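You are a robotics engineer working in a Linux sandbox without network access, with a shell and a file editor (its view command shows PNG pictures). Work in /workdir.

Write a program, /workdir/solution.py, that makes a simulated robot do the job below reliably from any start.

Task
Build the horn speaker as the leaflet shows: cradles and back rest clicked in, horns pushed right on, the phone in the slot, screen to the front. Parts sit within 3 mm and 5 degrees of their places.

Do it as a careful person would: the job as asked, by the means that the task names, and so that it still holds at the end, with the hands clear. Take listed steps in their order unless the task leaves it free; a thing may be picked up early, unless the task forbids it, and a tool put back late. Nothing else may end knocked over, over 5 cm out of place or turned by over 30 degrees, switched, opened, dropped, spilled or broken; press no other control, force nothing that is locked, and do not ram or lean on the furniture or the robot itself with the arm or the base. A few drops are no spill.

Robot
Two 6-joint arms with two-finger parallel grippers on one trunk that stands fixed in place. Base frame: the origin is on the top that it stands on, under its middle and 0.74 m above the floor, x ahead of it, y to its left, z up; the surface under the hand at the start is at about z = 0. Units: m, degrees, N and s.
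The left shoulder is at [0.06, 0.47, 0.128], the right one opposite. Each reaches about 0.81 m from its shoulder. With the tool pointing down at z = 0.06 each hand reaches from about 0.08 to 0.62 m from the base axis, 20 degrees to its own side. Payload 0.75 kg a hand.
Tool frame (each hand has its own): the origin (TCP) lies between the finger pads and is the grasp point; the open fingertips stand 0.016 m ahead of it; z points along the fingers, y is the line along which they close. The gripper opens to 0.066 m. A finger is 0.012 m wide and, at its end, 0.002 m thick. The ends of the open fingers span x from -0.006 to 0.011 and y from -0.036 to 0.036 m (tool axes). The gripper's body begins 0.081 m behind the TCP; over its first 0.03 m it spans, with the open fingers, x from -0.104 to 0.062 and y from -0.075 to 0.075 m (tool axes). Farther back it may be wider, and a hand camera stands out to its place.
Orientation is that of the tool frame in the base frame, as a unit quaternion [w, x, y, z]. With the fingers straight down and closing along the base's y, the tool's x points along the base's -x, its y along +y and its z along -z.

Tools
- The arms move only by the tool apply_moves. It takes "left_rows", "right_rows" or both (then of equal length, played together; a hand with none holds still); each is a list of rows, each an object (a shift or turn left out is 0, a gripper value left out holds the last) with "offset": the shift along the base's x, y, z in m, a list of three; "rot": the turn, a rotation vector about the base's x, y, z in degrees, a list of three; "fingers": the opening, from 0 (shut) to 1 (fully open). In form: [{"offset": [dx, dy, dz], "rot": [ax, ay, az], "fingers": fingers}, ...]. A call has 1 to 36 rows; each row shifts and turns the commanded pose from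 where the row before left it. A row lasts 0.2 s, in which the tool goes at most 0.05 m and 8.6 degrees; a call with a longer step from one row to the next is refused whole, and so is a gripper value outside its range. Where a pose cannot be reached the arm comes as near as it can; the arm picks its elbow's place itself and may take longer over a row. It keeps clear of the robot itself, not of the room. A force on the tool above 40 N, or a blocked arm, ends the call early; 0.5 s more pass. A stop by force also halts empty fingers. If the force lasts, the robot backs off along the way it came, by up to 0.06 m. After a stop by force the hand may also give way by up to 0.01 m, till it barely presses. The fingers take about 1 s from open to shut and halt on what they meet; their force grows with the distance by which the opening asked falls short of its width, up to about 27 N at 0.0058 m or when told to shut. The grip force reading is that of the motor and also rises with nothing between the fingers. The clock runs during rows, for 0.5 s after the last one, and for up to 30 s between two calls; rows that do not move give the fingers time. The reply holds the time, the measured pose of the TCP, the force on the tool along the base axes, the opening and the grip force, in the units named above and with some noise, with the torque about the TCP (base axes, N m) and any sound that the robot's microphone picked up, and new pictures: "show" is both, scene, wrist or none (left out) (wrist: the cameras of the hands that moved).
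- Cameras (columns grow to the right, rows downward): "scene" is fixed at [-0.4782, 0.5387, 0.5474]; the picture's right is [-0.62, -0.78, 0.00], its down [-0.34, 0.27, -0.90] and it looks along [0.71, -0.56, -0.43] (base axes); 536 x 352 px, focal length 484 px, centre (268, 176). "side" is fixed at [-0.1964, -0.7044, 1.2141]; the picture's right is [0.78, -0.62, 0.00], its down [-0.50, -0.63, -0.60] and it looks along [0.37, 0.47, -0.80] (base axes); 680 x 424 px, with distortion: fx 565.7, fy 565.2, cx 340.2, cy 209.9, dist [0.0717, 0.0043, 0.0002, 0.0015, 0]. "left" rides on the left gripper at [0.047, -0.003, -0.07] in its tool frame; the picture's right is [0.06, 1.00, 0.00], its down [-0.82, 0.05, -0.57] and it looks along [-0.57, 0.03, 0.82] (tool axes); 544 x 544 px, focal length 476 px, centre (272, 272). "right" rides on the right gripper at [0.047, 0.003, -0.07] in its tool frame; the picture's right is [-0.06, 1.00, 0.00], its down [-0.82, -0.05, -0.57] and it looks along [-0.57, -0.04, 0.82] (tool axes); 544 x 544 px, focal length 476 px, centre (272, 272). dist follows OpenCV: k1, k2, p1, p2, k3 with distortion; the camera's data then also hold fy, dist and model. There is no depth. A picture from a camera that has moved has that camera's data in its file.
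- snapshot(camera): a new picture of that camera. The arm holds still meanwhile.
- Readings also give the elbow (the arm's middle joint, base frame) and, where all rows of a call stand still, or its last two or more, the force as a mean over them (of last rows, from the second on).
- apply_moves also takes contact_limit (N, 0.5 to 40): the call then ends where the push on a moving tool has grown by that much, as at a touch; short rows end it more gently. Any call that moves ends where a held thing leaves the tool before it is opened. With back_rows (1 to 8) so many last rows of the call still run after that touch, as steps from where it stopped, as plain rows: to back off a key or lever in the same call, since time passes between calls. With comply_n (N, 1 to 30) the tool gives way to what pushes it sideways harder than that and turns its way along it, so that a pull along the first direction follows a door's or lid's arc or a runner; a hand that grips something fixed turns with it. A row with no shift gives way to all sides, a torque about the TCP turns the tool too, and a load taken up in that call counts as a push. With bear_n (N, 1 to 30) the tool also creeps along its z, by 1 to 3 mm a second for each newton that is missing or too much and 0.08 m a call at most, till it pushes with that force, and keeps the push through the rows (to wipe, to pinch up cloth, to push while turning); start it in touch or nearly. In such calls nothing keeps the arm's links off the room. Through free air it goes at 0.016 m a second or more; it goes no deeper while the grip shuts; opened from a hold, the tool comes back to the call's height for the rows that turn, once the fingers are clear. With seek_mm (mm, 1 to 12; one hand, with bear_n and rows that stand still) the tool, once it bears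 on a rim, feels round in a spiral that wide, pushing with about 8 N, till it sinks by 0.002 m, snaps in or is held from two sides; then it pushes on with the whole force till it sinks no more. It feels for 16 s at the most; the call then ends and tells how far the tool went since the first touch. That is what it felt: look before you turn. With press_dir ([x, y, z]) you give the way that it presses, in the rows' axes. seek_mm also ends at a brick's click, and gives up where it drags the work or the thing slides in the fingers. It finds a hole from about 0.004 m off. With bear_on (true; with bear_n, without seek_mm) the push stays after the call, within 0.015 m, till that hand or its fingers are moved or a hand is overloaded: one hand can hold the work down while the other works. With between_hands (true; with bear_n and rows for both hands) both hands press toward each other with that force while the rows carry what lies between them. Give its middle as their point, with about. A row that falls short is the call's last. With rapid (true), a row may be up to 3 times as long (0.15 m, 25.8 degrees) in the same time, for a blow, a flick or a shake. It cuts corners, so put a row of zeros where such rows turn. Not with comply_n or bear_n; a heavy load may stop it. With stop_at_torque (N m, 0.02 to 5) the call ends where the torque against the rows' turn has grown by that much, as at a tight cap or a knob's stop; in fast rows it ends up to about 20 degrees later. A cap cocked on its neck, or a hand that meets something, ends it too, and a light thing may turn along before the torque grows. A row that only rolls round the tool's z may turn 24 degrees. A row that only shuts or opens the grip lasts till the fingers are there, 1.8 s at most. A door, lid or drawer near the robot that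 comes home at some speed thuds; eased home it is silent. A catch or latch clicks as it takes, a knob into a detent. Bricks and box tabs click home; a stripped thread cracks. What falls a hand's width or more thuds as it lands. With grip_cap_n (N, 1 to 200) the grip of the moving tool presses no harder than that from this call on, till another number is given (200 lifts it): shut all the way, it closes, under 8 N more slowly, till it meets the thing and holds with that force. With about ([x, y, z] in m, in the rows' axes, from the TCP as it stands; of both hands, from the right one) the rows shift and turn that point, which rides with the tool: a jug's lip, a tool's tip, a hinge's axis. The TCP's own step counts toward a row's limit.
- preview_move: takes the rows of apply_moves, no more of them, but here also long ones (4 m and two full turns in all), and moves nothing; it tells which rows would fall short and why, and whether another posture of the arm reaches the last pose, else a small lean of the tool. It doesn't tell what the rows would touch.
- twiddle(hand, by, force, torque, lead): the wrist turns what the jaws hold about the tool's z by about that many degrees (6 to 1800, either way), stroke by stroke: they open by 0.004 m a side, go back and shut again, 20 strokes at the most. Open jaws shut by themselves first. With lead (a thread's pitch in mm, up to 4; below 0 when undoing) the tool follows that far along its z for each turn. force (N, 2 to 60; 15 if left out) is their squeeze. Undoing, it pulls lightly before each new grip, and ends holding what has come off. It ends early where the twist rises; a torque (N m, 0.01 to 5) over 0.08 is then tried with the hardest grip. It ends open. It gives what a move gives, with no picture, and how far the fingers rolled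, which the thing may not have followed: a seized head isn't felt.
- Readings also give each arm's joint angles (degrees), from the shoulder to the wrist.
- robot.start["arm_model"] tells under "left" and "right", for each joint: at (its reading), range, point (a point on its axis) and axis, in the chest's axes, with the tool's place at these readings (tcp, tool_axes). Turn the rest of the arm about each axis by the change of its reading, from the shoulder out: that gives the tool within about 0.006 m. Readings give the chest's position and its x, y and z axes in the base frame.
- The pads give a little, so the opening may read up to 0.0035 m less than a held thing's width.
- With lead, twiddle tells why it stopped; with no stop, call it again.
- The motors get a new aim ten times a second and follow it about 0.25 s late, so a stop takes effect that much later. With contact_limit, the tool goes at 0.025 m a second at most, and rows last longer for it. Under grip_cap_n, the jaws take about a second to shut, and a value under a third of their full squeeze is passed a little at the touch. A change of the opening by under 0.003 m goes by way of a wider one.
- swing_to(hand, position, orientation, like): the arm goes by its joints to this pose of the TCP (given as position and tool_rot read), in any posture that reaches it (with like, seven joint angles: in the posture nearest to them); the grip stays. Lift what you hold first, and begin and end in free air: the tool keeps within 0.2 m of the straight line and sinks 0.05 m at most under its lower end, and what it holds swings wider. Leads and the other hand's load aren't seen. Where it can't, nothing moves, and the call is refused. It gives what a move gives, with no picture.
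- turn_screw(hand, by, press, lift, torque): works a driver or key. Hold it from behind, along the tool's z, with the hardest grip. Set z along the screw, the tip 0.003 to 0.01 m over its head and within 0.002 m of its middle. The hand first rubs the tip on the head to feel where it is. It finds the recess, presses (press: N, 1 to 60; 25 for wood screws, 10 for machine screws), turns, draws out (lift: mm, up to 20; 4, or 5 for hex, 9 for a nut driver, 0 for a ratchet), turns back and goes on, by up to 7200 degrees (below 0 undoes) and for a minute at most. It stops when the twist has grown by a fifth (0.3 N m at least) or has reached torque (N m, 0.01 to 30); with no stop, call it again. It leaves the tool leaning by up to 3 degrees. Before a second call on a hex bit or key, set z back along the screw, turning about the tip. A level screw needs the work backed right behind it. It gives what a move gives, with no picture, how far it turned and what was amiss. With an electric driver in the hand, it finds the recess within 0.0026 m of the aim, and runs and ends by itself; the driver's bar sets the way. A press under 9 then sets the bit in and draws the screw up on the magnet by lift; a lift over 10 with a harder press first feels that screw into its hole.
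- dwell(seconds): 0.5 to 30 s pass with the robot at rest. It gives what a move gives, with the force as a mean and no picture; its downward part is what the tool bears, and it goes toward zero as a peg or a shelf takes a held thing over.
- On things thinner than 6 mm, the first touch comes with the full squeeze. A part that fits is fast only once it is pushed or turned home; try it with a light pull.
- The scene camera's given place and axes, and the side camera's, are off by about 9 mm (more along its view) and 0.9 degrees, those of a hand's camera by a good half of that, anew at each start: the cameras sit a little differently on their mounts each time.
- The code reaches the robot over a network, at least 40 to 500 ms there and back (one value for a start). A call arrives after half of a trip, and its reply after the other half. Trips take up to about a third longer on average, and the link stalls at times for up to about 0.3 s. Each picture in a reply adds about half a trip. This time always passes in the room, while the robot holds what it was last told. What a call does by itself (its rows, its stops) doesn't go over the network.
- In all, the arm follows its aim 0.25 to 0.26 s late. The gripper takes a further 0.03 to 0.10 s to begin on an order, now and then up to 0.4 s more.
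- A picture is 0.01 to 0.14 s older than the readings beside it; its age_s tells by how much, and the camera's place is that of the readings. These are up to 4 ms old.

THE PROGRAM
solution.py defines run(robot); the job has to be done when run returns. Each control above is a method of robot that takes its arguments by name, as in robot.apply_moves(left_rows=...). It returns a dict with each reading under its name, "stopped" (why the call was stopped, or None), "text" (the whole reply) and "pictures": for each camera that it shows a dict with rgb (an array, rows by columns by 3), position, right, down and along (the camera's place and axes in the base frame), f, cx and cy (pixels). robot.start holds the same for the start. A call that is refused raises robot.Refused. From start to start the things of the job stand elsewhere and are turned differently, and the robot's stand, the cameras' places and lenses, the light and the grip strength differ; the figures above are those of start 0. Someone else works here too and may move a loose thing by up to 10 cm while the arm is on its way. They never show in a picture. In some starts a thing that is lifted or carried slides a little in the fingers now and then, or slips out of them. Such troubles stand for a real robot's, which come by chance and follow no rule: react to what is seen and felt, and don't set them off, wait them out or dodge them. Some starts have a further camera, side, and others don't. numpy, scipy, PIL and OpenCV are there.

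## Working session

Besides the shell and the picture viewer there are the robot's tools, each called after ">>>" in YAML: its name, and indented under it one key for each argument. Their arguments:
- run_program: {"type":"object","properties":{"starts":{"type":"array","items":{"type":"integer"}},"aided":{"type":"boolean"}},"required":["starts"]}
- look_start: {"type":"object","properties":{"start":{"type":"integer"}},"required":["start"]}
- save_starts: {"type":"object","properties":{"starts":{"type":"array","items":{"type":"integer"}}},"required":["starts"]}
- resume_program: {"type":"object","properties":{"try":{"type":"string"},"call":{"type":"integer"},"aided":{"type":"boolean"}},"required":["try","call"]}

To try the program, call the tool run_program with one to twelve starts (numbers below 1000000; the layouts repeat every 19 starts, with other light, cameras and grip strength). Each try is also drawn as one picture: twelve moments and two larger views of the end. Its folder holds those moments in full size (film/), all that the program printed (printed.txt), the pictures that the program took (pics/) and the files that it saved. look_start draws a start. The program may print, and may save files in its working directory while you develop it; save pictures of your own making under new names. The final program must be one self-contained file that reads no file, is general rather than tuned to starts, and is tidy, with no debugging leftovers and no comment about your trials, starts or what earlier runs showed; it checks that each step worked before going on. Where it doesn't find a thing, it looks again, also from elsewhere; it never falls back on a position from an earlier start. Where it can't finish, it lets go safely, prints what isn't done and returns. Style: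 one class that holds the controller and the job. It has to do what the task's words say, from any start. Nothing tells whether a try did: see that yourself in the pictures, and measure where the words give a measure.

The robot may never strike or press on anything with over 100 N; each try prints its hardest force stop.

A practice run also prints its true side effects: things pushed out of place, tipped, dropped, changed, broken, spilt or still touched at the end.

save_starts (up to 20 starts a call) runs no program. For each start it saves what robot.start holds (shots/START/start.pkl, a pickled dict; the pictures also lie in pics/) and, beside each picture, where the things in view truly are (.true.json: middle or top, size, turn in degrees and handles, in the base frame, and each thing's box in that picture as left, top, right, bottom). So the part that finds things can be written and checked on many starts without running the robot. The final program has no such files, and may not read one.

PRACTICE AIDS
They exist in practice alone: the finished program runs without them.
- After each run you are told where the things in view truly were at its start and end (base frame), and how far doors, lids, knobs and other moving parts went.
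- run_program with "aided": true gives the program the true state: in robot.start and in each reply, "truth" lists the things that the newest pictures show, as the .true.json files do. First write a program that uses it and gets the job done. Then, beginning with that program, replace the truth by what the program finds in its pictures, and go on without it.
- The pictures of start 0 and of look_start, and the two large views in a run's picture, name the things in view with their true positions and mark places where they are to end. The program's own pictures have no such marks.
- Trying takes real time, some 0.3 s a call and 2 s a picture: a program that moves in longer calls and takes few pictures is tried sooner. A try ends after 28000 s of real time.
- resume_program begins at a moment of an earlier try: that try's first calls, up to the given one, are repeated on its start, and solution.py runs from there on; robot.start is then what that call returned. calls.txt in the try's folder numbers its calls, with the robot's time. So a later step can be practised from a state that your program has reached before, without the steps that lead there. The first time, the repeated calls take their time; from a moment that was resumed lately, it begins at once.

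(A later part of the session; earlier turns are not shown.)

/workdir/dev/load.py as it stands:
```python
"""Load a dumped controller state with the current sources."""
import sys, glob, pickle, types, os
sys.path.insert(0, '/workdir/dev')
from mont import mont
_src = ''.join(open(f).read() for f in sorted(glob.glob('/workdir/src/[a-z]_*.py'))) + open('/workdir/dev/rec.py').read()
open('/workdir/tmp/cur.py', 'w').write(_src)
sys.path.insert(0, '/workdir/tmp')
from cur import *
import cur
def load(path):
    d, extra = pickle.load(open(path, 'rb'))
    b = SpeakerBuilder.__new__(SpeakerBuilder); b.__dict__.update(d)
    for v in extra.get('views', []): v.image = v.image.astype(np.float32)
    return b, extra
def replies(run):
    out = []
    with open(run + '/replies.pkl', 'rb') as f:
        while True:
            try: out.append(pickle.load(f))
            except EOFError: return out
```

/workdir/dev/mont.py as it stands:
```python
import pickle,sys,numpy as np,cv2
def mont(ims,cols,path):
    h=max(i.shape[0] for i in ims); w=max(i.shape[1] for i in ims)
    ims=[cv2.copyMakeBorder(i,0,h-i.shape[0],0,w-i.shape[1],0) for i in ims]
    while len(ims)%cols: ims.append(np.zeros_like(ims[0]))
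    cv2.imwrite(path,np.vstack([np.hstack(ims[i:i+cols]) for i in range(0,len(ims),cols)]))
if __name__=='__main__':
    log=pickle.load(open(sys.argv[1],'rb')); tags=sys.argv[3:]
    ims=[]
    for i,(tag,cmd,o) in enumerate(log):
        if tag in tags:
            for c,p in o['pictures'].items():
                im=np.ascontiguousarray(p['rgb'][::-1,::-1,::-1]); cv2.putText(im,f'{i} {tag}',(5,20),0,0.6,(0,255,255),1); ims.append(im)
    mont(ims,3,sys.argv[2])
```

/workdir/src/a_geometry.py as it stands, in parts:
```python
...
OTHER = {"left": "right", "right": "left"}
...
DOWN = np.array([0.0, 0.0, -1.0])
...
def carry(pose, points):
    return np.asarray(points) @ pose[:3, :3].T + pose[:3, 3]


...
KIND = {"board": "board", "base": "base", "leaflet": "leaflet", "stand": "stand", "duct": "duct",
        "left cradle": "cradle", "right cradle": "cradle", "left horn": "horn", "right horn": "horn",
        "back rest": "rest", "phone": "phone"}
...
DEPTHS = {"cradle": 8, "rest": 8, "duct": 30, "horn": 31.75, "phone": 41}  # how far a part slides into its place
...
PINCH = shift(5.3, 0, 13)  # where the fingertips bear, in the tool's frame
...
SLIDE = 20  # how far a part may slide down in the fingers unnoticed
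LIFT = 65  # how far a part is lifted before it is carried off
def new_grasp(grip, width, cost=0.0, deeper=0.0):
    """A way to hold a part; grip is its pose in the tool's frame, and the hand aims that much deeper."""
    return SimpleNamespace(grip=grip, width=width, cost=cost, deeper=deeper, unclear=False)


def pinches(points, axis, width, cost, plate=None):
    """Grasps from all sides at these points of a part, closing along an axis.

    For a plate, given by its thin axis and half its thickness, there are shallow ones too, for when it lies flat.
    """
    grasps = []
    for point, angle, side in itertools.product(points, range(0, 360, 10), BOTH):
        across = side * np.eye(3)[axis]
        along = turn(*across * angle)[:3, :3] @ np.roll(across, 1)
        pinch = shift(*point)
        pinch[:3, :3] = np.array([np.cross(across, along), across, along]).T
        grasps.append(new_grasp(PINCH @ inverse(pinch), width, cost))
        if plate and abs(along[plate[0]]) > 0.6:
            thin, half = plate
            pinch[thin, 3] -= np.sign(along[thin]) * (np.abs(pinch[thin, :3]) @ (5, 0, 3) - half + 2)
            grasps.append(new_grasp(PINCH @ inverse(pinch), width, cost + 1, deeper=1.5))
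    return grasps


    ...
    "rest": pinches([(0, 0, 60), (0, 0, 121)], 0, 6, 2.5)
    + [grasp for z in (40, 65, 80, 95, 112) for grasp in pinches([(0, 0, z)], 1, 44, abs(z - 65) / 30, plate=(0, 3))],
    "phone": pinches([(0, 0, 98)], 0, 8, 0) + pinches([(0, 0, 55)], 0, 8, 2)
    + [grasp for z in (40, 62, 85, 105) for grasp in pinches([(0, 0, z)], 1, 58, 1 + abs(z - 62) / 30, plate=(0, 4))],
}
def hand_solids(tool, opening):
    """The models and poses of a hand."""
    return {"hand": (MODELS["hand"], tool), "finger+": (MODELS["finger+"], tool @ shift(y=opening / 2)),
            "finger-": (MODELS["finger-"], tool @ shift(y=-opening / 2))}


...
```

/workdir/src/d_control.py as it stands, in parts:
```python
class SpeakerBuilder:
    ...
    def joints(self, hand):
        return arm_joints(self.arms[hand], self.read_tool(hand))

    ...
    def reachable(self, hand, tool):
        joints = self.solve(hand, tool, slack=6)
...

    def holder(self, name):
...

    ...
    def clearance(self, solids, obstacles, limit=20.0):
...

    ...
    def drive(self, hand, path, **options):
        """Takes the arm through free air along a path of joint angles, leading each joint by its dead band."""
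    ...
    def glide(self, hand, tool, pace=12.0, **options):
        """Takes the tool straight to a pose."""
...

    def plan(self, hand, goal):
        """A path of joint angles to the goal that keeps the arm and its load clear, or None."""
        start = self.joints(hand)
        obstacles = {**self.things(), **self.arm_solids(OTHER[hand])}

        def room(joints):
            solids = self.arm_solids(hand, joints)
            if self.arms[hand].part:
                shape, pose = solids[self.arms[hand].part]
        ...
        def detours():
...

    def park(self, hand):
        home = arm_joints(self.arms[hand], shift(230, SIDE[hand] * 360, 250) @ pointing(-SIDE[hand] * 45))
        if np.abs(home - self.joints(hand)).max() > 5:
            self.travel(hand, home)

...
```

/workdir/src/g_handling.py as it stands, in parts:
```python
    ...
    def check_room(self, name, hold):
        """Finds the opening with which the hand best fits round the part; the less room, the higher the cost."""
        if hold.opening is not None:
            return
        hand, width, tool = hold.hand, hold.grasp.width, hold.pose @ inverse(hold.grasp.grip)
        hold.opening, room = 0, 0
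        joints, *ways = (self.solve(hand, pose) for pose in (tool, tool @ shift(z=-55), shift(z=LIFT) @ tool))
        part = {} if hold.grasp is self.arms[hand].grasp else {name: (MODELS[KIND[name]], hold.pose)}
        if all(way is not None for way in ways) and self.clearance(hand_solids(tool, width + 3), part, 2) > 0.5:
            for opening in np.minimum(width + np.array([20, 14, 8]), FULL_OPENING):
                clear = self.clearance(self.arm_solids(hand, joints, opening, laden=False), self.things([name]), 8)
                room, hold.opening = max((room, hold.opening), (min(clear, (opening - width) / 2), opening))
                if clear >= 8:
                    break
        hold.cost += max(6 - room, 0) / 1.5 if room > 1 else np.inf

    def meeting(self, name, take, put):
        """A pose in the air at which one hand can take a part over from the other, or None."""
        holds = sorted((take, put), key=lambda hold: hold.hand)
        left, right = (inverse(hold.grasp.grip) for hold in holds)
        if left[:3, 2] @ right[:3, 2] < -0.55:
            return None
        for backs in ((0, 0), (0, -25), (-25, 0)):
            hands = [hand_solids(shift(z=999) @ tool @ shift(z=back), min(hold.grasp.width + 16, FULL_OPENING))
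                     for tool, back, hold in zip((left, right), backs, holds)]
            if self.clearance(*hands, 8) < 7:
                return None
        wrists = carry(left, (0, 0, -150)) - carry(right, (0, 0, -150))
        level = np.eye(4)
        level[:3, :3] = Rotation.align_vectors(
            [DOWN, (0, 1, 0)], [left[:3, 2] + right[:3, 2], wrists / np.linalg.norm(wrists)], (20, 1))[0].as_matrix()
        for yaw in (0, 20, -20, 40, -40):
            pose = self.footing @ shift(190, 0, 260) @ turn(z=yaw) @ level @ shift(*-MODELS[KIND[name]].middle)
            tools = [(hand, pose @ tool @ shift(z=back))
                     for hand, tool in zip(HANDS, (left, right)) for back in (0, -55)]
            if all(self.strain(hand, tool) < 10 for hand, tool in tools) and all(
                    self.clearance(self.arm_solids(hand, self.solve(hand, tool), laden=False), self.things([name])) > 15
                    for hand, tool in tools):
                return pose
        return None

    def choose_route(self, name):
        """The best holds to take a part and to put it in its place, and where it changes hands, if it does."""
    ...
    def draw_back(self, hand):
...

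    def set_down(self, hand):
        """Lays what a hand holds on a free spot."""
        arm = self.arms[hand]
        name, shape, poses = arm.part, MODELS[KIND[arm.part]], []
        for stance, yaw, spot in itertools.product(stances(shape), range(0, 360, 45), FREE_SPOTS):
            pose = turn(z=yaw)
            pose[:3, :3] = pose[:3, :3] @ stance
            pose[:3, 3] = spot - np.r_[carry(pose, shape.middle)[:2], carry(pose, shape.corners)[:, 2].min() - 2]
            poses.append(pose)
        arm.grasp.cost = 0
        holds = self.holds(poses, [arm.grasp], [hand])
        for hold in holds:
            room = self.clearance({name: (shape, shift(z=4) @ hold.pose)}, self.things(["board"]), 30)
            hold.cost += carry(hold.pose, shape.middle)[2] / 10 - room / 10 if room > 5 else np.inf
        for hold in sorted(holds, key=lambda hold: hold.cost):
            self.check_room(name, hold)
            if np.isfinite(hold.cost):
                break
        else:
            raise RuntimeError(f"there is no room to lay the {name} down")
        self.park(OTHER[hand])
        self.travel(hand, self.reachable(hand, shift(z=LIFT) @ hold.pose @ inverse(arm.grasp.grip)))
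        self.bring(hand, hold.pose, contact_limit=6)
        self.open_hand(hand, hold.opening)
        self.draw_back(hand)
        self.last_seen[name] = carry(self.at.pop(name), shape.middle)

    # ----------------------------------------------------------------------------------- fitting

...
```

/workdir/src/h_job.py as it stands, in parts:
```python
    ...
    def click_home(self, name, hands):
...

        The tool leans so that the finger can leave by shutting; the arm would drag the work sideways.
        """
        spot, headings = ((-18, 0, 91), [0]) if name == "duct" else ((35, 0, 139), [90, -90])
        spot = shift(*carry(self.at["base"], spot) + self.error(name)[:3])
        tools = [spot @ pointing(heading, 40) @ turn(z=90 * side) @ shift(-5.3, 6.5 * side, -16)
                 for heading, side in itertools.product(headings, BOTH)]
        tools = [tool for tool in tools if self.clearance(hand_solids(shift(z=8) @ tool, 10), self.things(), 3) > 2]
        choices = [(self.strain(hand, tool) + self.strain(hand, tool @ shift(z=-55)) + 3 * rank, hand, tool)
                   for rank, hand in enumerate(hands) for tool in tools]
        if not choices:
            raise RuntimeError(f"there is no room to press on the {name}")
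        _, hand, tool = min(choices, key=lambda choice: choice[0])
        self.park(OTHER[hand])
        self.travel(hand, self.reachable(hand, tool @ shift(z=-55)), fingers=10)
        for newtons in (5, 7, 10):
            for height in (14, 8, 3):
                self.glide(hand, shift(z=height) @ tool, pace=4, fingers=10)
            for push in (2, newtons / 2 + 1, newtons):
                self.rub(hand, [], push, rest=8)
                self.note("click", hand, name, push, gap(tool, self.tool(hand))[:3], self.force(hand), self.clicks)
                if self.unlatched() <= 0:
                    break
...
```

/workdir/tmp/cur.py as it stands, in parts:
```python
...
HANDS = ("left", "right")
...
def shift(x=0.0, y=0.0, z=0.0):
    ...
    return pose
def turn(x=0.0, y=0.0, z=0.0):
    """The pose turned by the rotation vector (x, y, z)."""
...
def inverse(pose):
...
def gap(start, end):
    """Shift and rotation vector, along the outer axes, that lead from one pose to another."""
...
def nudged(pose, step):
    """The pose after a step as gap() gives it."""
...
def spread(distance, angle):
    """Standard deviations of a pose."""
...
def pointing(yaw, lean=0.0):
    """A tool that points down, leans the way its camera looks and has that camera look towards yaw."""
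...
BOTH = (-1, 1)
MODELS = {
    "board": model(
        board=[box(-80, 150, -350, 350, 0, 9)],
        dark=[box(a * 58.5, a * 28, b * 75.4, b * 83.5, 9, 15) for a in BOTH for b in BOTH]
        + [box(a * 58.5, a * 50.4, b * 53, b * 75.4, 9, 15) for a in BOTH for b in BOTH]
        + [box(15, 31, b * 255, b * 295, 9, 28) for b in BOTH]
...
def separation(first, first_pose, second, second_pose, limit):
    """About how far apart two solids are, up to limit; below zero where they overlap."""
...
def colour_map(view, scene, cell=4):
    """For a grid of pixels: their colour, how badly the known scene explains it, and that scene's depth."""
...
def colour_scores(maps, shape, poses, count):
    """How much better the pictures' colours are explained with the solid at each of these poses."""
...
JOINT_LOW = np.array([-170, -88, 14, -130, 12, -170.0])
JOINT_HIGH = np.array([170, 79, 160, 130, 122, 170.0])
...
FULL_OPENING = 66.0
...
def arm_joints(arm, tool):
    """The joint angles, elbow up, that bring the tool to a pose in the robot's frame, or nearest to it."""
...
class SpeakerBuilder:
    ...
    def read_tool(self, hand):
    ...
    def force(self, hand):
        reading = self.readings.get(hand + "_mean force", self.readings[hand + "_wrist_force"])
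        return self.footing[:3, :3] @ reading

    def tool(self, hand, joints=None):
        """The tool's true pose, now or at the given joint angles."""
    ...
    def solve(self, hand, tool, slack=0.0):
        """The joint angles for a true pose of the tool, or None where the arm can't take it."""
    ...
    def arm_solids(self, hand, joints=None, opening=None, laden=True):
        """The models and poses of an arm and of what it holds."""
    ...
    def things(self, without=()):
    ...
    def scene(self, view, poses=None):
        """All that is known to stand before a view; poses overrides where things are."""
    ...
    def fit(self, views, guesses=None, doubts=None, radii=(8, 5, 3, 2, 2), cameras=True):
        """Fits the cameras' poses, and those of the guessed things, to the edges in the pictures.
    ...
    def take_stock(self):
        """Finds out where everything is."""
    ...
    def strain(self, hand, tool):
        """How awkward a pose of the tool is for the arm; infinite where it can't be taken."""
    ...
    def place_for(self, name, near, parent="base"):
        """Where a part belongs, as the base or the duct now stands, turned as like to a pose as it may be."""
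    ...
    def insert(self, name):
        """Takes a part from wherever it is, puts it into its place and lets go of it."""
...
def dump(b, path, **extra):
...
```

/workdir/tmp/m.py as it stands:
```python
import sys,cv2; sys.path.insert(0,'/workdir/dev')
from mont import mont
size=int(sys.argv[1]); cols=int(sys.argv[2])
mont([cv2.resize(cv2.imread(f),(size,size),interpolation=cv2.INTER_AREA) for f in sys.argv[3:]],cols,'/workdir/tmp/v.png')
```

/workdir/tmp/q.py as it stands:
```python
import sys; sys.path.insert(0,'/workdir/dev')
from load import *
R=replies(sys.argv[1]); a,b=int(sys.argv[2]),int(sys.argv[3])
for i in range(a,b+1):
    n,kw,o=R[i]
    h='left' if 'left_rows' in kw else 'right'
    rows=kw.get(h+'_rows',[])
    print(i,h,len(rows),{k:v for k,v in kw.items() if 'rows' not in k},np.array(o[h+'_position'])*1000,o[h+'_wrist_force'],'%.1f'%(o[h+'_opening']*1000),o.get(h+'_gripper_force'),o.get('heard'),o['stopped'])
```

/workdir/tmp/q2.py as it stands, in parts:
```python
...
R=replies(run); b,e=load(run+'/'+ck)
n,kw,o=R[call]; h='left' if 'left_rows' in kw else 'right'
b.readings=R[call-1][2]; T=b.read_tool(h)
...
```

```bash
cd /workdir && cat > tmp/q3.py <<'E'
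import sys; sys.path.insert(0,'/workdir/dev')
from load import *
import json
run,ck,lo,hi,thr=sys.argv[1],sys.argv[2],int(sys.argv[3]),int(sys.argv[4]),float(sys.argv[5])
R=replies(run); b,e=load(run+'/'+ck)
print('leaflet',gap(np.eye(4),b.at['leaflet']),'footing',b.footing[:3,3])
for call in range(lo,hi):
    n,kw,o=R[call]; h='left' if 'left_rows' in kw else 'right'
    b.readings=R[call-1][2]; T=b.read_tool(h); best=(99,)
    for r in kw[h+'_rows']:
        T=nudged(T,np.r_[1000*np.array(r['offset']),r.get('rot',[0,0,0])]); j=arm_joints(b.arms[h],T)
        S=b.arm_solids(h,j,66); s2,p2=b.things()['leaflet']
        best=min(best,min((round(separation(s,p,s2,p2,60)),a,str(b.tool(h,j)[:3,3].round())) for a,(s,p) in S.items()))
    if best[0]<thr: print(call,h,len(kw[h+'_rows']),best,o[h+'_wrist_force'],o['heard'] if 'heard' in o else '')
E
python3 tmp/q3.py runs/030_start13 ck_09_back_rest.pkl 282 345 30; python3 -c "
import json
for t in json.load(open('shots/13/pics/000_scene.true.json')):
    if 'eaflet' in t['name'] or 'base' in t['name']: print(t)
"; cut -c1-200 runs/030_start8/printed.txt | grep -v "^   \(slide\|touch\|push\|before\|on\|above\|upright\|glance\|feel\|press\|cpu\|   \|stock\)" | head -40
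```

```text
leaflet [ 337.17 -119.91   -0.     -0.      0.    -17.25] footing [-181.04  -53.56    0.  ]
   found duct [ 81.04 285.04  34.86] [-0.  0.  1.] 0.81 3.02 2547
checkpoint 01_left_cradle call 26
   left cradle right right cost 0.4 0.4 [ 0.  0. 17.] [ 0.  0. -1.] 20.0 [ 0.  0. 17.] [ 0.  0. -1.] 20.0
   pick 0.81 86 [ 0.17 -0.28 -0.01 -0.18 -0.08  0.15]
   STOP 36 stopped in row 11 (right hand): the held thing left the tool; the commanded pose is now the measured one
   HEARD 36 thud
Trying again: the left cradle slipped out of the fingers.
checkpoint 02_left_cradle call 36
   hunt left cradle [ 103.55 -215.35   27.38] [0.03 0.97 0.25] 0.86 2.25 823
   left cradle right left cost 4.8 2.1 [-10.  -0.  17.] [ 0.17 -0.98  0.  ] 54.0 [12.  0. 19.] [-0.17  0.   -0.98] 26.0
   pick 0.84 107 [ 0.03 -0.02 -0.36 -0.07  0.27 -0.14]
Trying again: the fingers missed the left cradle.
checkpoint 03_left_cradle call 52
   left cradle right left cost 4.7 2.1 [-10.  -0.  17.] [ 0.17 -0.98  0.  ] 54.0 [12.  0. 19.] [-0.17  0.   -0.98] 26.0
   pick 0.90 111 [-0.95 -5.76 -1.76 -2.45  2.2  -0.57]
Trying again: the fingers missed the left cradle.
checkpoint 04_left_cradle call 61
Trying again: the left cradle can't be brought to its place as it lies.
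checkpoint 05_left_cradle call 61
   board [-0.06  8.13  0.    0.    0.    0.25] 0.714171974522293 897
   hunt left cradle [ 103.39 -215.46   27.65] [0.03 0.97 0.25] 0.84 2.10 779
   left cradle right left cost 4.9 2.1 [-10.  -0.  17.] [ 0.17 -0.98  0.  ] 54.0 [12.  0. 19.] [-0.17  0.   -0.98] 26.0
   pick 0.92 121 [-0.08 -0.07 -1.37 -0.35  1.49 -0.35]
   meet 0.75 215 [ 0.32  1.21  1.6   5.15 -0.72  1.5 ]
   present 0.80 458 [-0.61  2.26 -3.66  0.04 -0.37  0.3 ] [0.85 0.8  0.89]
   result 0.93 [ 0.19  0.42 -0.15 -0.36  0.04  0.22] t 335 clicks 1
checkpoint 06_right_cradle call 113
   right cradle right right cost 0.2 0.3 [ 0.  0. 17.] [ 0.  0. -1.] 20.0 [ 0.  0. 17.] [ 0.  0. -1.] 20.0
   pick 0.71 78 [ 0.7  -0.07 -0.   -0.24 -0.12  0.03]
   present 0.78 410 [ 0.45 -0.31 -0.18  0.15 -0.23  0.01] [0.84 0.79 0.92]
   result 0.94 [ 0.09  0.05  0.05 -0.02 -0.02  0.  ] t 409 clicks 2
checkpoint 07_duct call 145
   duct left left cost 4.0 0.9 [  0. -15.  -2.] [ 0.    0.17 -0.98] 52.0 [  0. -15.  -2.] [ 0.    0.17 -0.98] 64.0
   pick 0.94 360 [0.   0.02 0.34 0.04 0.09 0.05]
   present 0.85 1306 [-0.09  0.22 -0.74 -0.13  0.14 -0.41] [0.85 0.77 0.95]
   result 0.86 [ 0.6  -0.85  0.01 -0.01 -0.08 -0.07] t 489 clicks 1
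checkpoint 08_left_horn call 175
   left horn left left cost 0.3 0.1 [26.  0.  0.] [ 0.  0. -1.] 66.0 [26.  0.  0.] [ 0.  0. -1.] 66.0
   pick 1.00 73 [-3.15 -0.56  0.17 -0.09 -0.15  0.71]
   present 0.66 192 [-0.07 -0.17 -0.28 -0.29 -0.02 -0.39] [0.94 0.97]Traceback (most recent call last):
  File "<string>", line 4, in <module>
    if 'eaflet' in t['name'] or 'base' in t['name']: print(t)
                   ~^^^^^^^^
TypeError: string indices must be integers, not 'str'
```

```bash
cd /workdir && python3 -c "
import json
d=json.load(open('shots/13/pics/000_scene.true.json')); print(type(d), list(d)[:5]); print(str(d)[:900])
"
cat > tmp/mkviews.py <<'E'
import sys; sys.path.insert(0,'/workdir/dev')
from load import *
class Replay:
    Refused=KeyError
    def __init__(s,R): s.R=R; s.start=R[0][2]; s.n=0
    def apply_moves(s,**kw):
        s.n+=1; assert ('show' in kw)==('show' in s.R[s.n][1]), s.n
        return s.R[s.n][2]
class B(SpeakerBuilder):
    def find_leaflet(b,views):
        for v in views: v.image=v.image.astype(np.float16)
        dump(b,f'tmp/stock_{s}.pkl',views=views); raise StopIteration
for s in map(int,sys.argv[1:]):
    R=[]
    with open(f'runs/030_start{s}/replies.pkl','rb') as f:
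        for i in range(40): R.append(pickle.load(f))
    try: B(Replay(R)).take_stock()
    except StopIteration: pass
    b,_=load(f'runs/030_start{s}/ck_01_left_cradle.pkl'); print(s,gap(np.eye(4),b.at['leaflet']))
E
(OMP_NUM_THREADS=1 python3 tmp/mkviews.py 0 1 6 7 8 & sleep 2; OMP_NUM_THREADS=1 python3 tmp/mkviews.py 10 11 13 14 15; wait); df -h /workdir | tail -1
```

```text
<class 'dict'> ['time_s', 'things']
{'time_s': 0.0, 'things': [{'name': 'grey sound duct', 'centre': [0.283, 0.315, 0.035], 'size': [0.156, 0.052, 0.052], 'yaw': -72.0, 'tilt': 0, 'foot_top_z': [0.009, 0.061], 'box': [131, 194, 182, 221]}, {'name': 'orange horn', 'centre': [0.171, 0.33, 0.053], 'size': [0.088, 0.088, 0.089], 'yaw': -90.0, 'tilt': 90, 'foot_top_z': [0.009, 0.097], 'box': [84, 191, 133, 233]}, {'name': 'orange horn', 'centre': [0.171, -0.22, 0.053], 'size': [0.088, 0.088, 0.089], 'yaw': -90.0, 'tilt': 90, 'foot_top_z': [0.009, 0.097], 'box': [241, 244, 304, 307]}, {'name': 'teal phone', 'centre': [0.303, -0.01, 0.071], 'size': [0.058, 0.124, 0.008], 'yaw': -90.0, 'tilt': 90, 'foot_top_z': [0.009, 0.133], 'box': [235, 188, 256, 238]}, {'name': 'notched cradle', 'centre': [0.283, -0.135, 0.04], 'size': [0.006, 0.076, 0.06], 'yaw': -90.0, 'tilt': 0, 'foot_top_z': [0.01, 0.07], 'box': [268, 227, 295, 249]}, {'na
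10 [291.28  63.4    0.     0.    -0.     5.8 ]
11 [298.65  -9.32   0.     0.    -0.    -2.53]
13 [ 337.17 -119.91   -0.     -0.      0.    -17.25]
14 [292.79  -5.46   0.     0.    -0.     3.5 ]
15 [301.23  29.48   0.    -0.     0.    -3.  ]
0 [295.89 -74.69   0.    -0.     0.     5.25]
1 [268.28 -67.97   0.     0.     0.     0.62]
6 [303.01  50.81   0.     0.     0.    -3.69]
7 [293.55 121.86   0.    -0.     0.     6.88]
8 [301.67  23.89   0.    -0.     0.    -5.07]
/dev/vda        252G  6.1G   76G   8% /
```

```bash
cd /workdir && cat > tmp/lf.py <<'E'
import sys; sys.path.insert(0,'/workdir/dev')
from load import *
import json,time
def true_leaflet(s):
    T={t['name']:t for f in glob.glob(f'shots/{s%19}/pics/*.true.json') for t in json.load(open(f))['things']}
    L=[t for n,t in T.items() if 'eaflet' in n][0]; B=[t for n,t in T.items() if 'base' in n][0]
    return shift(1000*(L['centre'][0]-B['centre'][0]),1000*(L['centre'][1]-B['centre'][1]))@turn(z=L['yaw']+90)
if __name__=='__main__':
  for s in map(int,sys.argv[1:]):
    b,e=load(f'tmp/stock_{s}.pkl'); V=e['views']; T=true_leaflet(s)
    b.at.pop('leaflet'); maps=[colour_map(v,b.scene(v)) for v in V]; shape=MODELS['leaflet']
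    f=b.fit(V,{'leaflet':T},{'leaflet':spread((10, 20, 0.01), (0.01, 0.01, 4))},radii=(5,3),cameras=False)['leaflet']
    b0,_=load(f'runs/030_start{s}/ck_01_left_cradle.pkl'); P=b0.at['leaflet']
    g=b.fit(V,{'leaflet':P},{'leaflet':spread((10, 20, 0.01), (0.01, 0.01, 4))},radii=(5,3),cameras=False)['leaflet']
    print(s,'true',gap(np.eye(4),T)[[0,1,5]],'fit',gap(T,f.pose)[[0,1,5]],f.count,'%.2f'%f.share,'run',gap(T,P)[[0,1,5]],g.count,'%.2f'%g.share,colour_scores(maps,shape,np.array([T,P]),600))
E
(OMP_NUM_THREADS=1 python3 tmp/lf.py 0 1 6 7 8 & sleep 2; OMP_NUM_THREADS=1 python3 tmp/lf.py 10 11 13 14 15; wait); python3 - <<'E'
import sys; sys.path.insert(0,'/workdir/tmp')
from lf import *
print(np.array([gap(np.eye(4),true_leaflet(s))[[0,1,5]] for s in range(19)]).T.round())
E
```

```text
0 true [295. -88.   5.] fit [ 2.29 -2.17  0.26] 525 0.77 run [ 0.89 13.31  0.25] 466 0.67 [1.09 1.04]
1 true [267. -68.   1.] fit [ 1.28  0.03 -0.37] 550 0.76 run [ 1.28  0.03 -0.38] 546 0.75 [1.35 1.39]
6 true [301.  51.  -4.] fit [ 2.02 -0.19  0.31] 597 0.80 run [ 2.01 -0.19  0.31] 600 0.80 [1.23 1.31]
7 true [298.  74.   7.] fit [ 1.47 -1.4  -0.16] 503 0.78 run [-4.45 47.86 -0.12] 385 0.63 [1.18 1.08]
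8 true [300.  23.  -5.] fit [ 1.51 -0.67 -0.09] 655 0.74 run [ 1.67  0.89 -0.07] 634 0.71 [1.44 1.47]
10 true [288.  74.   6.] fit [ 2.22 -0.4  -0.23] 620 0.71 run [  3.28 -10.6   -0.2 ] 612 0.71 [1.37 1.42]
11 true [297.  -8.  -3.] fit [ 1.68 -0.1   0.48] 590 0.73 run [ 1.65 -1.32  0.47] 579 0.72 [1.33 1.43]
13 true [279. -95.   4.] fit [ 1.8  -2.71  0.05] 453 0.67 run [ 58.17 -24.91 -21.25] 54 0.09 [1.19 0.94]
14 true [295. -71.   3.] fit [ 1.89 -1.21  0.51] 607 0.81 run [-2.21 65.54  0.5 ] 477 0.59 [1.24 1.12]
15 true [296. -22.  -3.] fit [2.52 0.03 0.02] 511 0.65 run [ 5.23 51.48 -0.  ] 476 0.57 [1.32 1.32]
[[295. 267. 282. 307. 297. 307. 301. 298. 300. 302. 288. 297. 304. 279. 295. 296. 301. 284. 282.]
 [-88. -68. -31. -30.   9.  17.  51.  74.  23.  26.  74.  -8. -21. -95. -71. -22. -13. -67. -59.]
 [  5.   1.  -3.  12.   2.   0.  -4.   7.  -5.   2.   6.  -3.   9.   4.   3.  -3.  -6.   1.  -3.]]
```

```bash
cd /workdir && python3 tmp/q.py runs/030_start8 44 70 | cut -c1-150; R=runs/030_start8; ls $R/m0[2-5]*; python3 tmp/m.py 600 3 $R/m02_*_0.jpg $R/m03_*_0.jpg $(ls $R/m05_*_0.jpg | tail -1)
```

```text
44 right 1 {'show': 'wrist'} [ 277.  -320.7  165.8] [1.8, 1.4, 0.7] 65.9 0.0 None None
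45 right 20 {} [ 252.2 -230.3   83.6] [0.6, -0.1, 1.3] 65.9 0.0 None None
46 right 1 {'show': 'wrist'} [ 252.2 -230.3   83.4] [0.2, 0.5, 0.7] 65.9 0.1 None None
47 right 3 {} [ 251.7 -230.8   82.3] [-0.6, -0.7, 0.4] 53.8 0.0 None None
48 right 3 {} [ 257.1 -233.3   66.4] [-0.5, 0.7, 1.9] 53.8 0.0 None None
49 right 5 {'contact_limit': 10} [ 263.5 -241.9   33.6] [0.4, 0.2, 1.9] 53.8 0.0 None None
50 right 3 {} [ 263.1 -241.5   32.4] [-1.6, 1.2, 2.0] 39.2 28.7 None None
51 right 3 {} [ 263.4 -242.3   31.6] [0.6, -0.2, 0.7] 54.5 0.0 None None
52 right 8 {} [ 253.3 -228.1   83.9] [0.3, 0.3, -2.1] 54.5 0.1 None None
53 right 1 {} [ 253.4 -226.6   87.3] [0.3, 0.6, -0.7] 65.9 0.1 None None
54 right 1 {'show': 'wrist'} [ 253.2 -226.1   87.4] [-0.3, -0.5, -1.7] 65.9 0.1 None None
55 right 3 {} [ 253.  -226.    88.4] [0.1, -0.8, -1.1] 53.9 0.2 None None
56 right 5 {} [ 257.6 -235.    63.9] [1.0, -0.8, 0.1] 53.9 0.0 None None
57 right 2 {} [ 258.3 -236.    66.8] [0.1, -0.2, -2.3] 53.9 0.1 None None
58 right 6 {'contact_limit': 10} [ 263.2 -246.8   33.6] [0.5, 0.9, 1.6] 53.9 0.1 None None
59 right 3 {} [ 263.  -244.3   32.7] [0.1, 4.9, 2.5] 39.6 27.8 None None
60 right 3 {} [ 263.9 -247.7   32.8] [0.0, 1.6, 0.2] 54.4 0.0 None None
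61 right 8 {} [ 255.5 -231.6   85.8] [0.6, 0.3, -2.5] 54.4 0.1 None None
62 right 30 {} [ 175.3 -244.8  256.2] [-1.0, 0.6, -1.6] 65.5 0.1 None None
63 right 1 {'show': 'wrist'} [ 175.2 -244.8  257.3] [0.5, 0.2, -1.9] 65.5 0.1 None None
64 right 21 {} [ 272.7 -371.5  259.7] [2.0, 1.8, 1.4] 65.5 0.1 None None
65 right 1 {'show': 'wrist'} [ 272.7 -371.7  259.6] [1.3, 2.2, 1.4] 65.5 0.1 None None
66 right 19 {} [ 216.1 -258.9  164.2] [0.1, 0.5, 0.5] 65.5 0.1 None None
67 right 1 {'show': 'wrist'} [ 216.  -258.9  163.9] [0.0, -0.1, 0.8] 65.5 0.1 None None
68 right 18 {} [ 275.7 -329.5  167.8] [2.2, 2.0, 0.4] 65.5 0.0 None None
69 right 1 {'show': 'wrist'} [ 276.4 -330.2  168.3] [1.8, 1.5, 0.4] 65.5 0.1 None None
70 right 22 {} [ 251.6 -237.2   84. ] [0.2, 1.0, 0.9] 65.5 0.1 None None
runs/030_start8/m02_left_cradle_46_0.jpg
runs/030_start8/m03_left_cradle_54_0.jpg
runs/030_start8/m05_left_cradle_71_0.jpg
runs/030_start8/m05_left_cradle_82_0.jpg
runs/030_start8/m05_left_cradle_82_1.jpg
```

View /workdir/tmp/v.png

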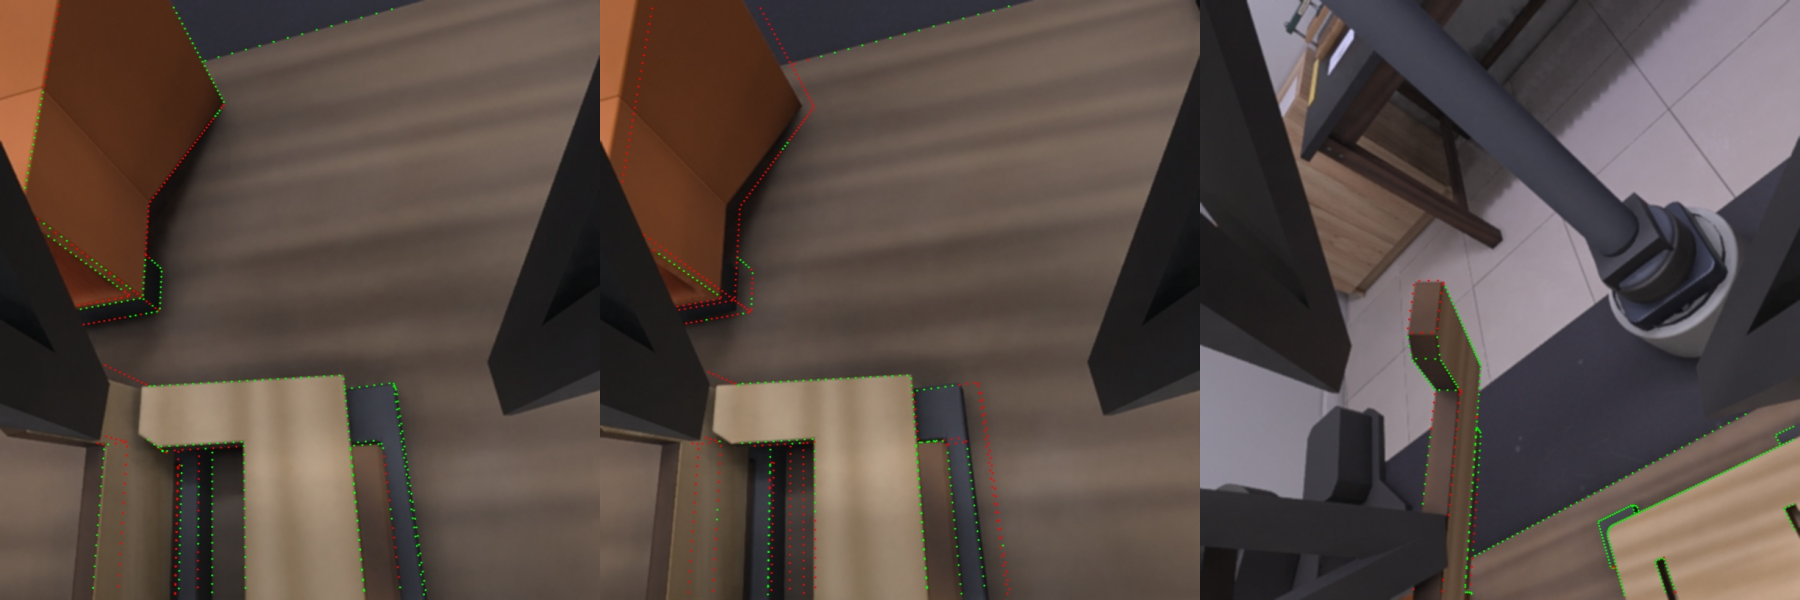

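```bash
cd /workdir
cat > tmp/d1.py <<'E'
import sys; sys.path.insert(0,'/workdir/dev')
from load import *
b,_=load('runs/030_start11/ck_10_back_rest.pkl'); h='left'; g=b.arms[h].grasp; place=b.place_for('back rest',np.eye(4)); tool=place@inverse(g.grip)
print(b.strain(h,tool),[b.solve(h,p,slack=20) for p in (tool,tool@shift(z=-55),shift(z=65)@tool)])
S=b.arm_solids(h,b.solve(h,tool,slack=20),64,laden=False)
print(sorted((round(separation(s,p,o2,p2,60),1),a,c) for a,(s,p) in S.items() for c,(o2,p2) in b.things().items())[:4])
# click pose against the mast
for side in BOTH:
  tool=shift(-18,0,91)@pointing(0,40)@turn(z=90*side)@shift(-5.3,6.5*side,-16)
  for lab,t in (('press',tool),('up25',shift(z=25)@tool),('back55',tool@shift(z=-55))):
    for h in HANDS:
      j=b.solve(h,t)
      if j is None: print(side,lab,h,None); continue
      S=b.arm_solids(h,j,10,laden=False); print(side,lab,h,'%.1f'%b.strain(h,t),sorted((round(separation(s,p,o2,p2,60)),a,c) for a,(s,p) in S.items() for c,(o2,p2) in b.things().items())[:3])
E
python3 tmp/d1.py
```

```text
0.5816873015989603 [array([-75.82,  53.44,  35.52,  12.6 ,  94.49, -74.8 ]), array([-76.8 ,  56.19,  20.  ,  12.87, 107.24, -73.55]), array([-75.83,  58.5 ,  13.47,  13.06, 111.23, -71.83])]
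[(np.float64(7.4), 'finger-', 'duct'), (np.float64(8.1), 'finger+', 'duct'), (np.float64(12.9), 'finger-', 'right horn'), (np.float64(14.3), 'finger+', 'left horn')]
-1 press left 6.3 [(0, 'finger+', 'duct'), (7, 'finger-', 'duct'), (12, 'hand', 'stand')]
-1 press right 2.7 [(0, 'finger+', 'duct'), (7, 'finger-', 'duct'), (12, 'hand', 'stand')]
-1 up25 left None
-1 up25 right 2.7 [(17, 'hand', 'stand'), (24, 'finger+', 'duct'), (28, 'finger-', 'duct')]
-1 back55 left None
-1 back55 right 2.7 [(-7, 'hand', 'stand'), (17, 'forearm', 'stand'), (39, 'finger+', 'duct')]
1 press left 2.6 [(0, 'finger-', 'duct'), (7, 'finger+', 'duct'), (13, 'hand', 'stand')]
1 press right 3.9 [(0, 'finger-', 'duct'), (7, 'finger+', 'duct'), (13, 'hand', 'stand')]
1 up25 left 2.6 [(17, 'hand', 'stand'), (24, 'finger-', 'duct'), (28, 'finger+', 'duct')]
1 up25 right 4.2 [(17, 'hand', 'stand'), (24, 'finger-', 'duct'), (28, 'finger+', 'duct')]
1 back55 left 2.6 [(-3, 'hand', 'stand'), (6, 'forearm', 'stand'), (38, 'finger-', 'duct')]
1 back55 right 4.1 [(-3, 'hand', 'stand'), (19, 'forearm', 'stand'), (38, 'finger-', 'duct')]
```

```bash
cd /workdir && cp -r src tmp/src_bak4 && python3 - <<'E'
import re
def sub(f,a,b):
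    s=open('src/'+f).read(); assert s.count(a)==1,(f,a,s.count(a)); open('src/'+f,'w').write(s.replace(a,b))
def between(f,a,b,new):
    s=open('src/'+f).read(); i=s.index(a); j=s.index(b,i); open('src/'+f,'w').write(s[:i]+new+s[j:])

between('d_control.py','    def plan(self, hand, goal):','    def park(self','''    def detours(self, hand, start, goal):
        """Paths of joint angles from start to goal: the straight one, then ones that go up and round."""
        shoulder = carry(self.footing, self.arms[hand].shoulder)

        def raised(pose, height):
            lifted = (shift(*pull * (shoulder - pose[:3, 3])[:2], max(0, height - pose[2, 3])) @ pose
                      for pull in (0, 0.1, 0.2))
            return next((joints for joints in (self.solve(hand, pose) for pose in lifted) if joints is not None), None)

        def through(*stops):
            stops, path = [start, *(joints for joints in stops if joints is not None), goal], []
            for a, b in zip(stops, stops[1:]):
                count = int(max(np.abs(b - a)[:3].max() / 2.5, np.abs(b - a).max() / 6) + 0.98)
                path += [a + (b - a) * (i + 1) / count for i in range(count)]
            return path or [goal]

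        yield through()
        for attempt in range(50):
            height, back = 140 + 50 * (attempt % 4), 60 * (attempt // 4 % 2)
            first, last = (self.tool(hand, joints) @ shift(z=-back) for joints in (start, goal))
            middle = (start + goal) / 2 + self.random.normal((0, -15, 0, 0, 0, 0), (20, 15, 15, 10, 15, 15))
            yield through(raised(first, 0), raised(first, height),
                          np.clip(middle, JOINT_LOW, JOINT_HIGH) if attempt >= 8 else None,
                          raised(last, height), raised(last, 0))

    def plan(self, hand, goal, opening=None):
        """A path of joint angles that keeps the arm and its load clear, also as the fingers go to an opening."""
        start, part = self.joints(hand), self.arms[hand].part
        obstacles = [*self.things().values(), *self.arm_solids(OTHER[hand]).values()]

        def room(joints):
            solids = self.arm_solids(hand, joints)
            if part:
                solids["slid"] = (solids[part][0], shift(z=-SLIDE) @ solids[part][1])
            elif opening is not None and abs(opening - self.opening(hand)) > 2:
                later = hand_solids(solids["hand"][1], opening)
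                solids.update({"later " + name: later[name] for name in ("finger+", "finger-")})
            return np.array([[carry(pose, shape.corners)[:, 2].min(),
                              *(separation(shape, pose, *obstacle, 17) for obstacle in obstacles)]
                             for shape, pose in solids.values()])

        ends = [(joints, room(joints)) for joints in (start, goal)]

        def free(joints, wanted, growth):
            """Two solids may be close only near an end of the path where they are close."""
            near = np.minimum(*(there - 1.5 + growth * np.abs(joints - end).max() for end, there in ends))
            return (room(joints) >= np.minimum(near, wanted)).all()

        for wanted, growth in ((15, 0.7), (12, 0.3), (8, 0.05)):
            for path in self.detours(hand, start, goal):
                if all(free(path[i], wanted, growth) for i in self.random.permutation(len(path))):
                    return path
        raise RuntimeError(f"the {hand} arm finds no free way")

    def travel(self, hand, goal, fingers=None, **options):
        """Takes the arm to joint angles, round whatever is in the way."""
        stopped = self.drive(hand, self.plan(hand, goal, fingers), fingers=fingers, **options)
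        if stopped:
            raise RuntimeError(f"the {hand} arm was stopped on its way: {stopped}")

''')

between('g_handling.py','        hand, width, tool = hold.hand, hold.grasp.width, hold.pose @','    def meeting(','''        hand, width, tool = hold.hand, hold.grasp.width, hold.pose @ inverse(hold.grasp.grip)
        hold.opening, room, things = 0, 0, self.things([name])
        ways = [self.solve(hand, pose, slack=4) for pose in (tool, tool @ shift(z=-55), shift(z=LIFT) @ tool)]
        part = {} if hold.grasp is self.arms[hand].grasp else {name: (MODELS[KIND[name]], hold.pose)}
        shut = hand_solids(tool, width + 3)
        if all(way is not None for way in ways) and self.clearance(shut, part, 2) > 0.5:
            hold.cost += 2 * any((way < JOINT_LOW).any() or (way > JOINT_HIGH).any() for way in ways)
            most = self.clearance(shut, things, 8)
            for opening in np.minimum(width + np.array([20, 14, 8]), FULL_OPENING) if most > 1 else ():
                clear = self.clearance(self.arm_solids(hand, ways[0], opening, laden=False), things, 8)
                room, hold.opening = max((room, hold.opening), (min(clear, most, (opening - width) / 2), opening))
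                if clear >= most:
                    break
        hold.cost += max(6 - room, 0) / 1.5 if room > 1 else np.inf

''')
sub('h_job.py','self.strain(hand, tool @ shift(z=-55)) + 3 * rank','self.strain(hand, shift(z=25) @ tool) + 3 * rank')
sub('h_job.py','self.reachable(hand, tool @ shift(z=-55)), fingers=10)','self.reachable(hand, shift(z=25) @ tool), fingers=10)')
sub('h_job.py','''                break
        self.draw_back(hand)

    def inspect''','''                break
        self.glide(hand, shift(z=25) @ tool)

    def inspect''')
sub('a_geometry.py','''[grasp for z in (40, 65, 80, 95, 112) for grasp in pinches([(0, 0, z)], 1, 44, abs(z - 65) / 30, plate=(0, 3))],''','''[grasp for z in (26, 40, 52, 65, 80, 95, 112)
       for grasp in pinches([(0, 0, z)], 1, 44, abs(z - 65) / 30, plate=(0, 3))],''')
sub('a_geometry.py','''[grasp for z in (40, 62, 85, 105) for grasp in pinches([(0, 0, z)], 1, 58, 1 + abs(z - 62) / 30, plate=(0, 4))],''','''[grasp for z in (22, 40, 62, 85, 105)
       for grasp in pinches([(0, 0, z)], 1, 58, 1 + abs(z - 62) / 30, plate=(0, 4))],''')
sub('a_geometry.py','grasps.append(new_grasp(PINCH @ inverse(pinch), width, cost + 1, deeper=1.5))','grasps.append(new_grasp(PINCH @ inverse(pinch), width, cost + 2.5, deeper=1.5))')
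E
cat > tmp/d2.py <<'E'
import sys; sys.path.insert(0,'/workdir/dev')
from load import *
import time
for run,ck,name in (('030_start1','11_back_rest','back rest'),('030_start7','06_left_horn','left horn'),('030_start15','10_back_rest','back rest'),('030_start11','12_back_rest','back rest')):
    b,_=load(f'runs/{run}/ck_{ck}.pkl'); h=b.holder(name); print(run,h)
    if not h: continue
    take,put,m=b.choose_route(name)
    if m is not None: goal=b.reachable(h,m@inverse(b.arms[h].grasp.grip))
    else:
        kind=KIND[name]; way = put.pose[:3, 0] if kind == "horn" else DOWN
        goal=b.reachable(h,shift(z=30)@shift(*(0, 0, 10) - way * (DEPTHS[kind] + 16)) @ put.pose@inverse(b.arms[h].grasp.grip))
    t=time.time(); P=b.plan(h,goal); print(len(P),'%.1fs'%(time.time()-t),[round(b.clearance(b.arm_solids(h,j),b.things(),40)) for j in P])
E
python3 tmp/d2.py
```

```text
030_start1 left
36 7.0s [6, 7, 14, 27, 40, 40, 40, 40, 40, 40, 40, 40, 40, 40, 40, 40, 40, 40, 40, 40, 40, 40, 40, 40, 40, 40, 40, 40, 40, 40, 40, 40, 40, 40, 40, 40]
030_start7 left
11 3.5s [40, 40, 40, 37, 35, 28, 27, 26, 25, 20, 13]
030_start15 leftTraceback (most recent call last):
  File "/workdir/tmp/d2.py", line 12, in <module>
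    t=time.time(); P=b.plan(h,goal); print(len(P),'%.1fs'%(time.time()-t),[round(b.clearance(b.arm_solids(h,j),b.things(),40)) for j in P])
                     ~~~~~~^^^^^^^^
  File "/workdir/tmp/cur.py", line 878, in plan
    raise RuntimeError(f"the {hand} arm finds no free way")
RuntimeError: the left arm finds no free way
```

```bash
cd /workdir && cat > tmp/d3.py <<'E'
import sys; sys.path.insert(0,'/workdir/dev')
from load import *
b,_=load(f'runs/030_start15/ck_10_back_rest.pkl'); name='back rest'; h=b.holder(name)
take,put,m=b.choose_route(name); print(m is None,put.cost)
if m is not None: goal=b.reachable(h,m@inverse(b.arms[h].grasp.grip))
else: goal=b.reachable(h,shift(z=30)@shift(0, 0, 34) @ put.pose@inverse(b.arms[h].grasp.grip))
def near(j):
    S=b.arm_solids(h,j); S['slid']=(S[name][0],shift(z=-20)@S[name][1]); O={**b.things(),**{'o'+k:v for k,v in b.arm_solids(OTHER[h]).items()}}
    return sorted((round(separation(s,p,o2,p2,60)),a,c) for a,(s,p) in S.items() for c,(o2,p2) in O.items())[:3]
for j in (b.joints(h),goal): print(j.round(),b.tool(h,j)[:3,3].round(),near(j))
print('other',b.tool(OTHER[h])[:3,3])
for k,P in zip(range(3),b.detours(h,b.joints(h),goal)):
    print(k,[near(j)[0] for j in P])
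E
python3 tmp/d3.py; grep -n -A12 "09_back_rest" runs/030_start15/printed.txt | cut -c1-170
```

```text
True 4.261373694268975
[-42.  14. 120. -96.  35. 125.] [119. 103. 120.] [(17, 'slid', 'board'), (19, 'finger-', 'left horn'), (28, 'hand', 'left horn')]
[-61.  52.  32. -26. 111. -66.] [ 46.  -0. 180.] [(10, 'back rest', 'duct'), (10, 'slid', 'duct'), (18, 'back rest', 'left cradle')]
other [  48.34 -365.85  256.46]
0 [(17, 'finger-', 'left horn'), (11, 'back rest', 'phone'), (1, 'slid', 'phone'), (-4, 'slid', 'phone'), (-4, 'slid', 'phone'), (-3, 'slid', 'phone'), (3, 'slid', 'phone'), (10, 'slid', 'phone'), (17, 'slid', 'phone'), (23, 'slid', 'phone'), (28, 'slid', 'phone'), (31, 'slid', 'duct'), (31, 'slid', 'right horn'), (26, 'slid', 'right horn'), (21, 'slid', 'right horn'), (16, 'slid', 'right horn'), (14, 'slid', 'right horn'), (13, 'slid', 'right horn'), (12, 'slid', 'right horn'), (10, 'slid', 'right horn'), (8, 'slid', 'right horn'), (4, 'slid', 'right horn'), (1, 'slid', 'right horn'), (-4, 'slid', 'right horn'), (-8, 'slid', 'right horn'), (-14, 'slid', 'right horn'), (-15, 'slid', 'duct'), (-17, 'slid', 'duct'), (-17, 'slid', 'duct'), (-17, 'slid', 'right horn'), (-15, 'slid', 'duct'), (-11, 'slid', 'duct'), (-7, 'slid', 'duct'), (-2, 'back rest', 'duct'), (4, 'back rest', 'duct'), (10, 'back rest', 'duct')]
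1 [(19, 'finger-', 'left horn'), (20, 'finger-', 'left horn'), (23, 'back rest', 'phone'), (12, 'slid', 'phone'), (3, 'slid', 'phone'), (0, 'slid', 'phone'), (1, 'slid', 'phone'), (4, 'slid', 'phone'), (7, 'slid', 'phone'), (13, 'slid', 'phone'), (18, 'slid', 'phone'), (24, 'slid', 'phone'), (30, 'slid', 'phone'), (36, 'slid', 'phone'), (35, 'slid', 'right horn'), (30, 'slid', 'right horn'), (24, 'slid', 'right horn'), (19, 'slid', 'right horn'), (17, 'slid', 'right horn'), (14, 'slid', 'right horn'), (12, 'slid', 'right horn'), (10, 'slid', 'right horn'), (8, 'slid', 'right horn'), (5, 'slid', 'right horn'), (1, 'slid', 'right horn'), (-5, 'slid', 'right horn'), (-10, 'slid', 'right horn'), (-12, 'slid', 'right horn'), (-12, 'slid', 'right horn'), (-13, 'slid', 'right horn'), (-14, 'slid', 'right horn'), (-11, 'slid', 'duct'), (-8, 'slid', 'duct'), (-4, 'back rest', 'duct'), (-2, 'back rest', 'duct'), (5, 'back rest', 'duct'), (10, 'back rest', 'duct')]
2 [(19, 'finger-', 'left horn'), (27, 'finger-', 'left horn'), (32, 'back rest', 'phone'), (33, 'slid', 'phone'), (34, 'slid', 'phone'), (30, 'slid', 'phone'), (33, 'slid', 'phone'), (36, 'slid', 'phone'), (36, 'slid', 'phone'), (35, 'slid', 'phone'), (31, 'slid', 'phone'), (27, 'slid', 'phone'), (26, 'slid', 'phone'), (31, 'slid', 'phone'), (32, 'slid', 'phone'), (31, 'slid', 'phone'), (33, 'slid', 'phone'), (37, 'slid', 'phone'), (42, 'slid', 'phone'), (40, 'slid', 'right horn'), (36, 'slid', 'right horn'), (32, 'slid', 'right horn'), (27, 'slid', 'right horn'), (25, 'slid', 'right horn'), (21, 'slid', 'right horn'), (15, 'slid', 'right horn'), (12, 'slid', 'right horn'), (8, 'slid', 'right horn'), (5, 'slid', 'right horn'), (2, 'slid', 'right horn'), (0, 'slid', 'right horn'), (-2, 'slid', 'right horn'), (-3, 'slid',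 'right horn'), (-5, 'slid', 'right horn'), (-2, 'slid', 'duct'), (-1, 'slid', 'duct'), (0, 'slid', 'duct'), (5, 'back rest', 'duct'), (10, 'back rest', 'duct'), (10, 'back rest', 'duct'), (10, 'back rest', 'duct')]
100:checkpoint 09_back_rest call 275
101-   cpu 135 t 685
102-   hunt back rest [124.18  64.28  33.28] [ 1.    0.01 -0.  ] 0.87 2.69 1006
103-   back rest left left cost 8.0 2.8 [-0.  0. 95.] [-0.5   0.   -0.87] 64.0 [-0.  0. 95.] [-0.5   0.   -0.87] 64.0
104-   pick 0.71 120 [ 0.44  0.3  -0.1  -0.06  0.51  0.11]
105-Trying again: the left arm finds no free way.
106-checkpoint 10_back_rest call 290
107-   cpu 151 t 739
108-   back rest left left cost 0.0 4.3 [-0.3   0.   94.69] [-0.5   0.   -0.87] 0 [-0.3   0.   94.69] [-0.5   0.   -0.87] 64.0
109-Trying again: the left arm finds no free way.
110-checkpoint 11_back_rest call 290
111-   cpu 157 t 739
112-   back rest left left cost 0.0 6.8 [-0.3   0.   94.69] [-0.5   0.   -0.87] 0 [-0.3   0.   94.69] [-0.5   0.   -0.87] 64.0
```

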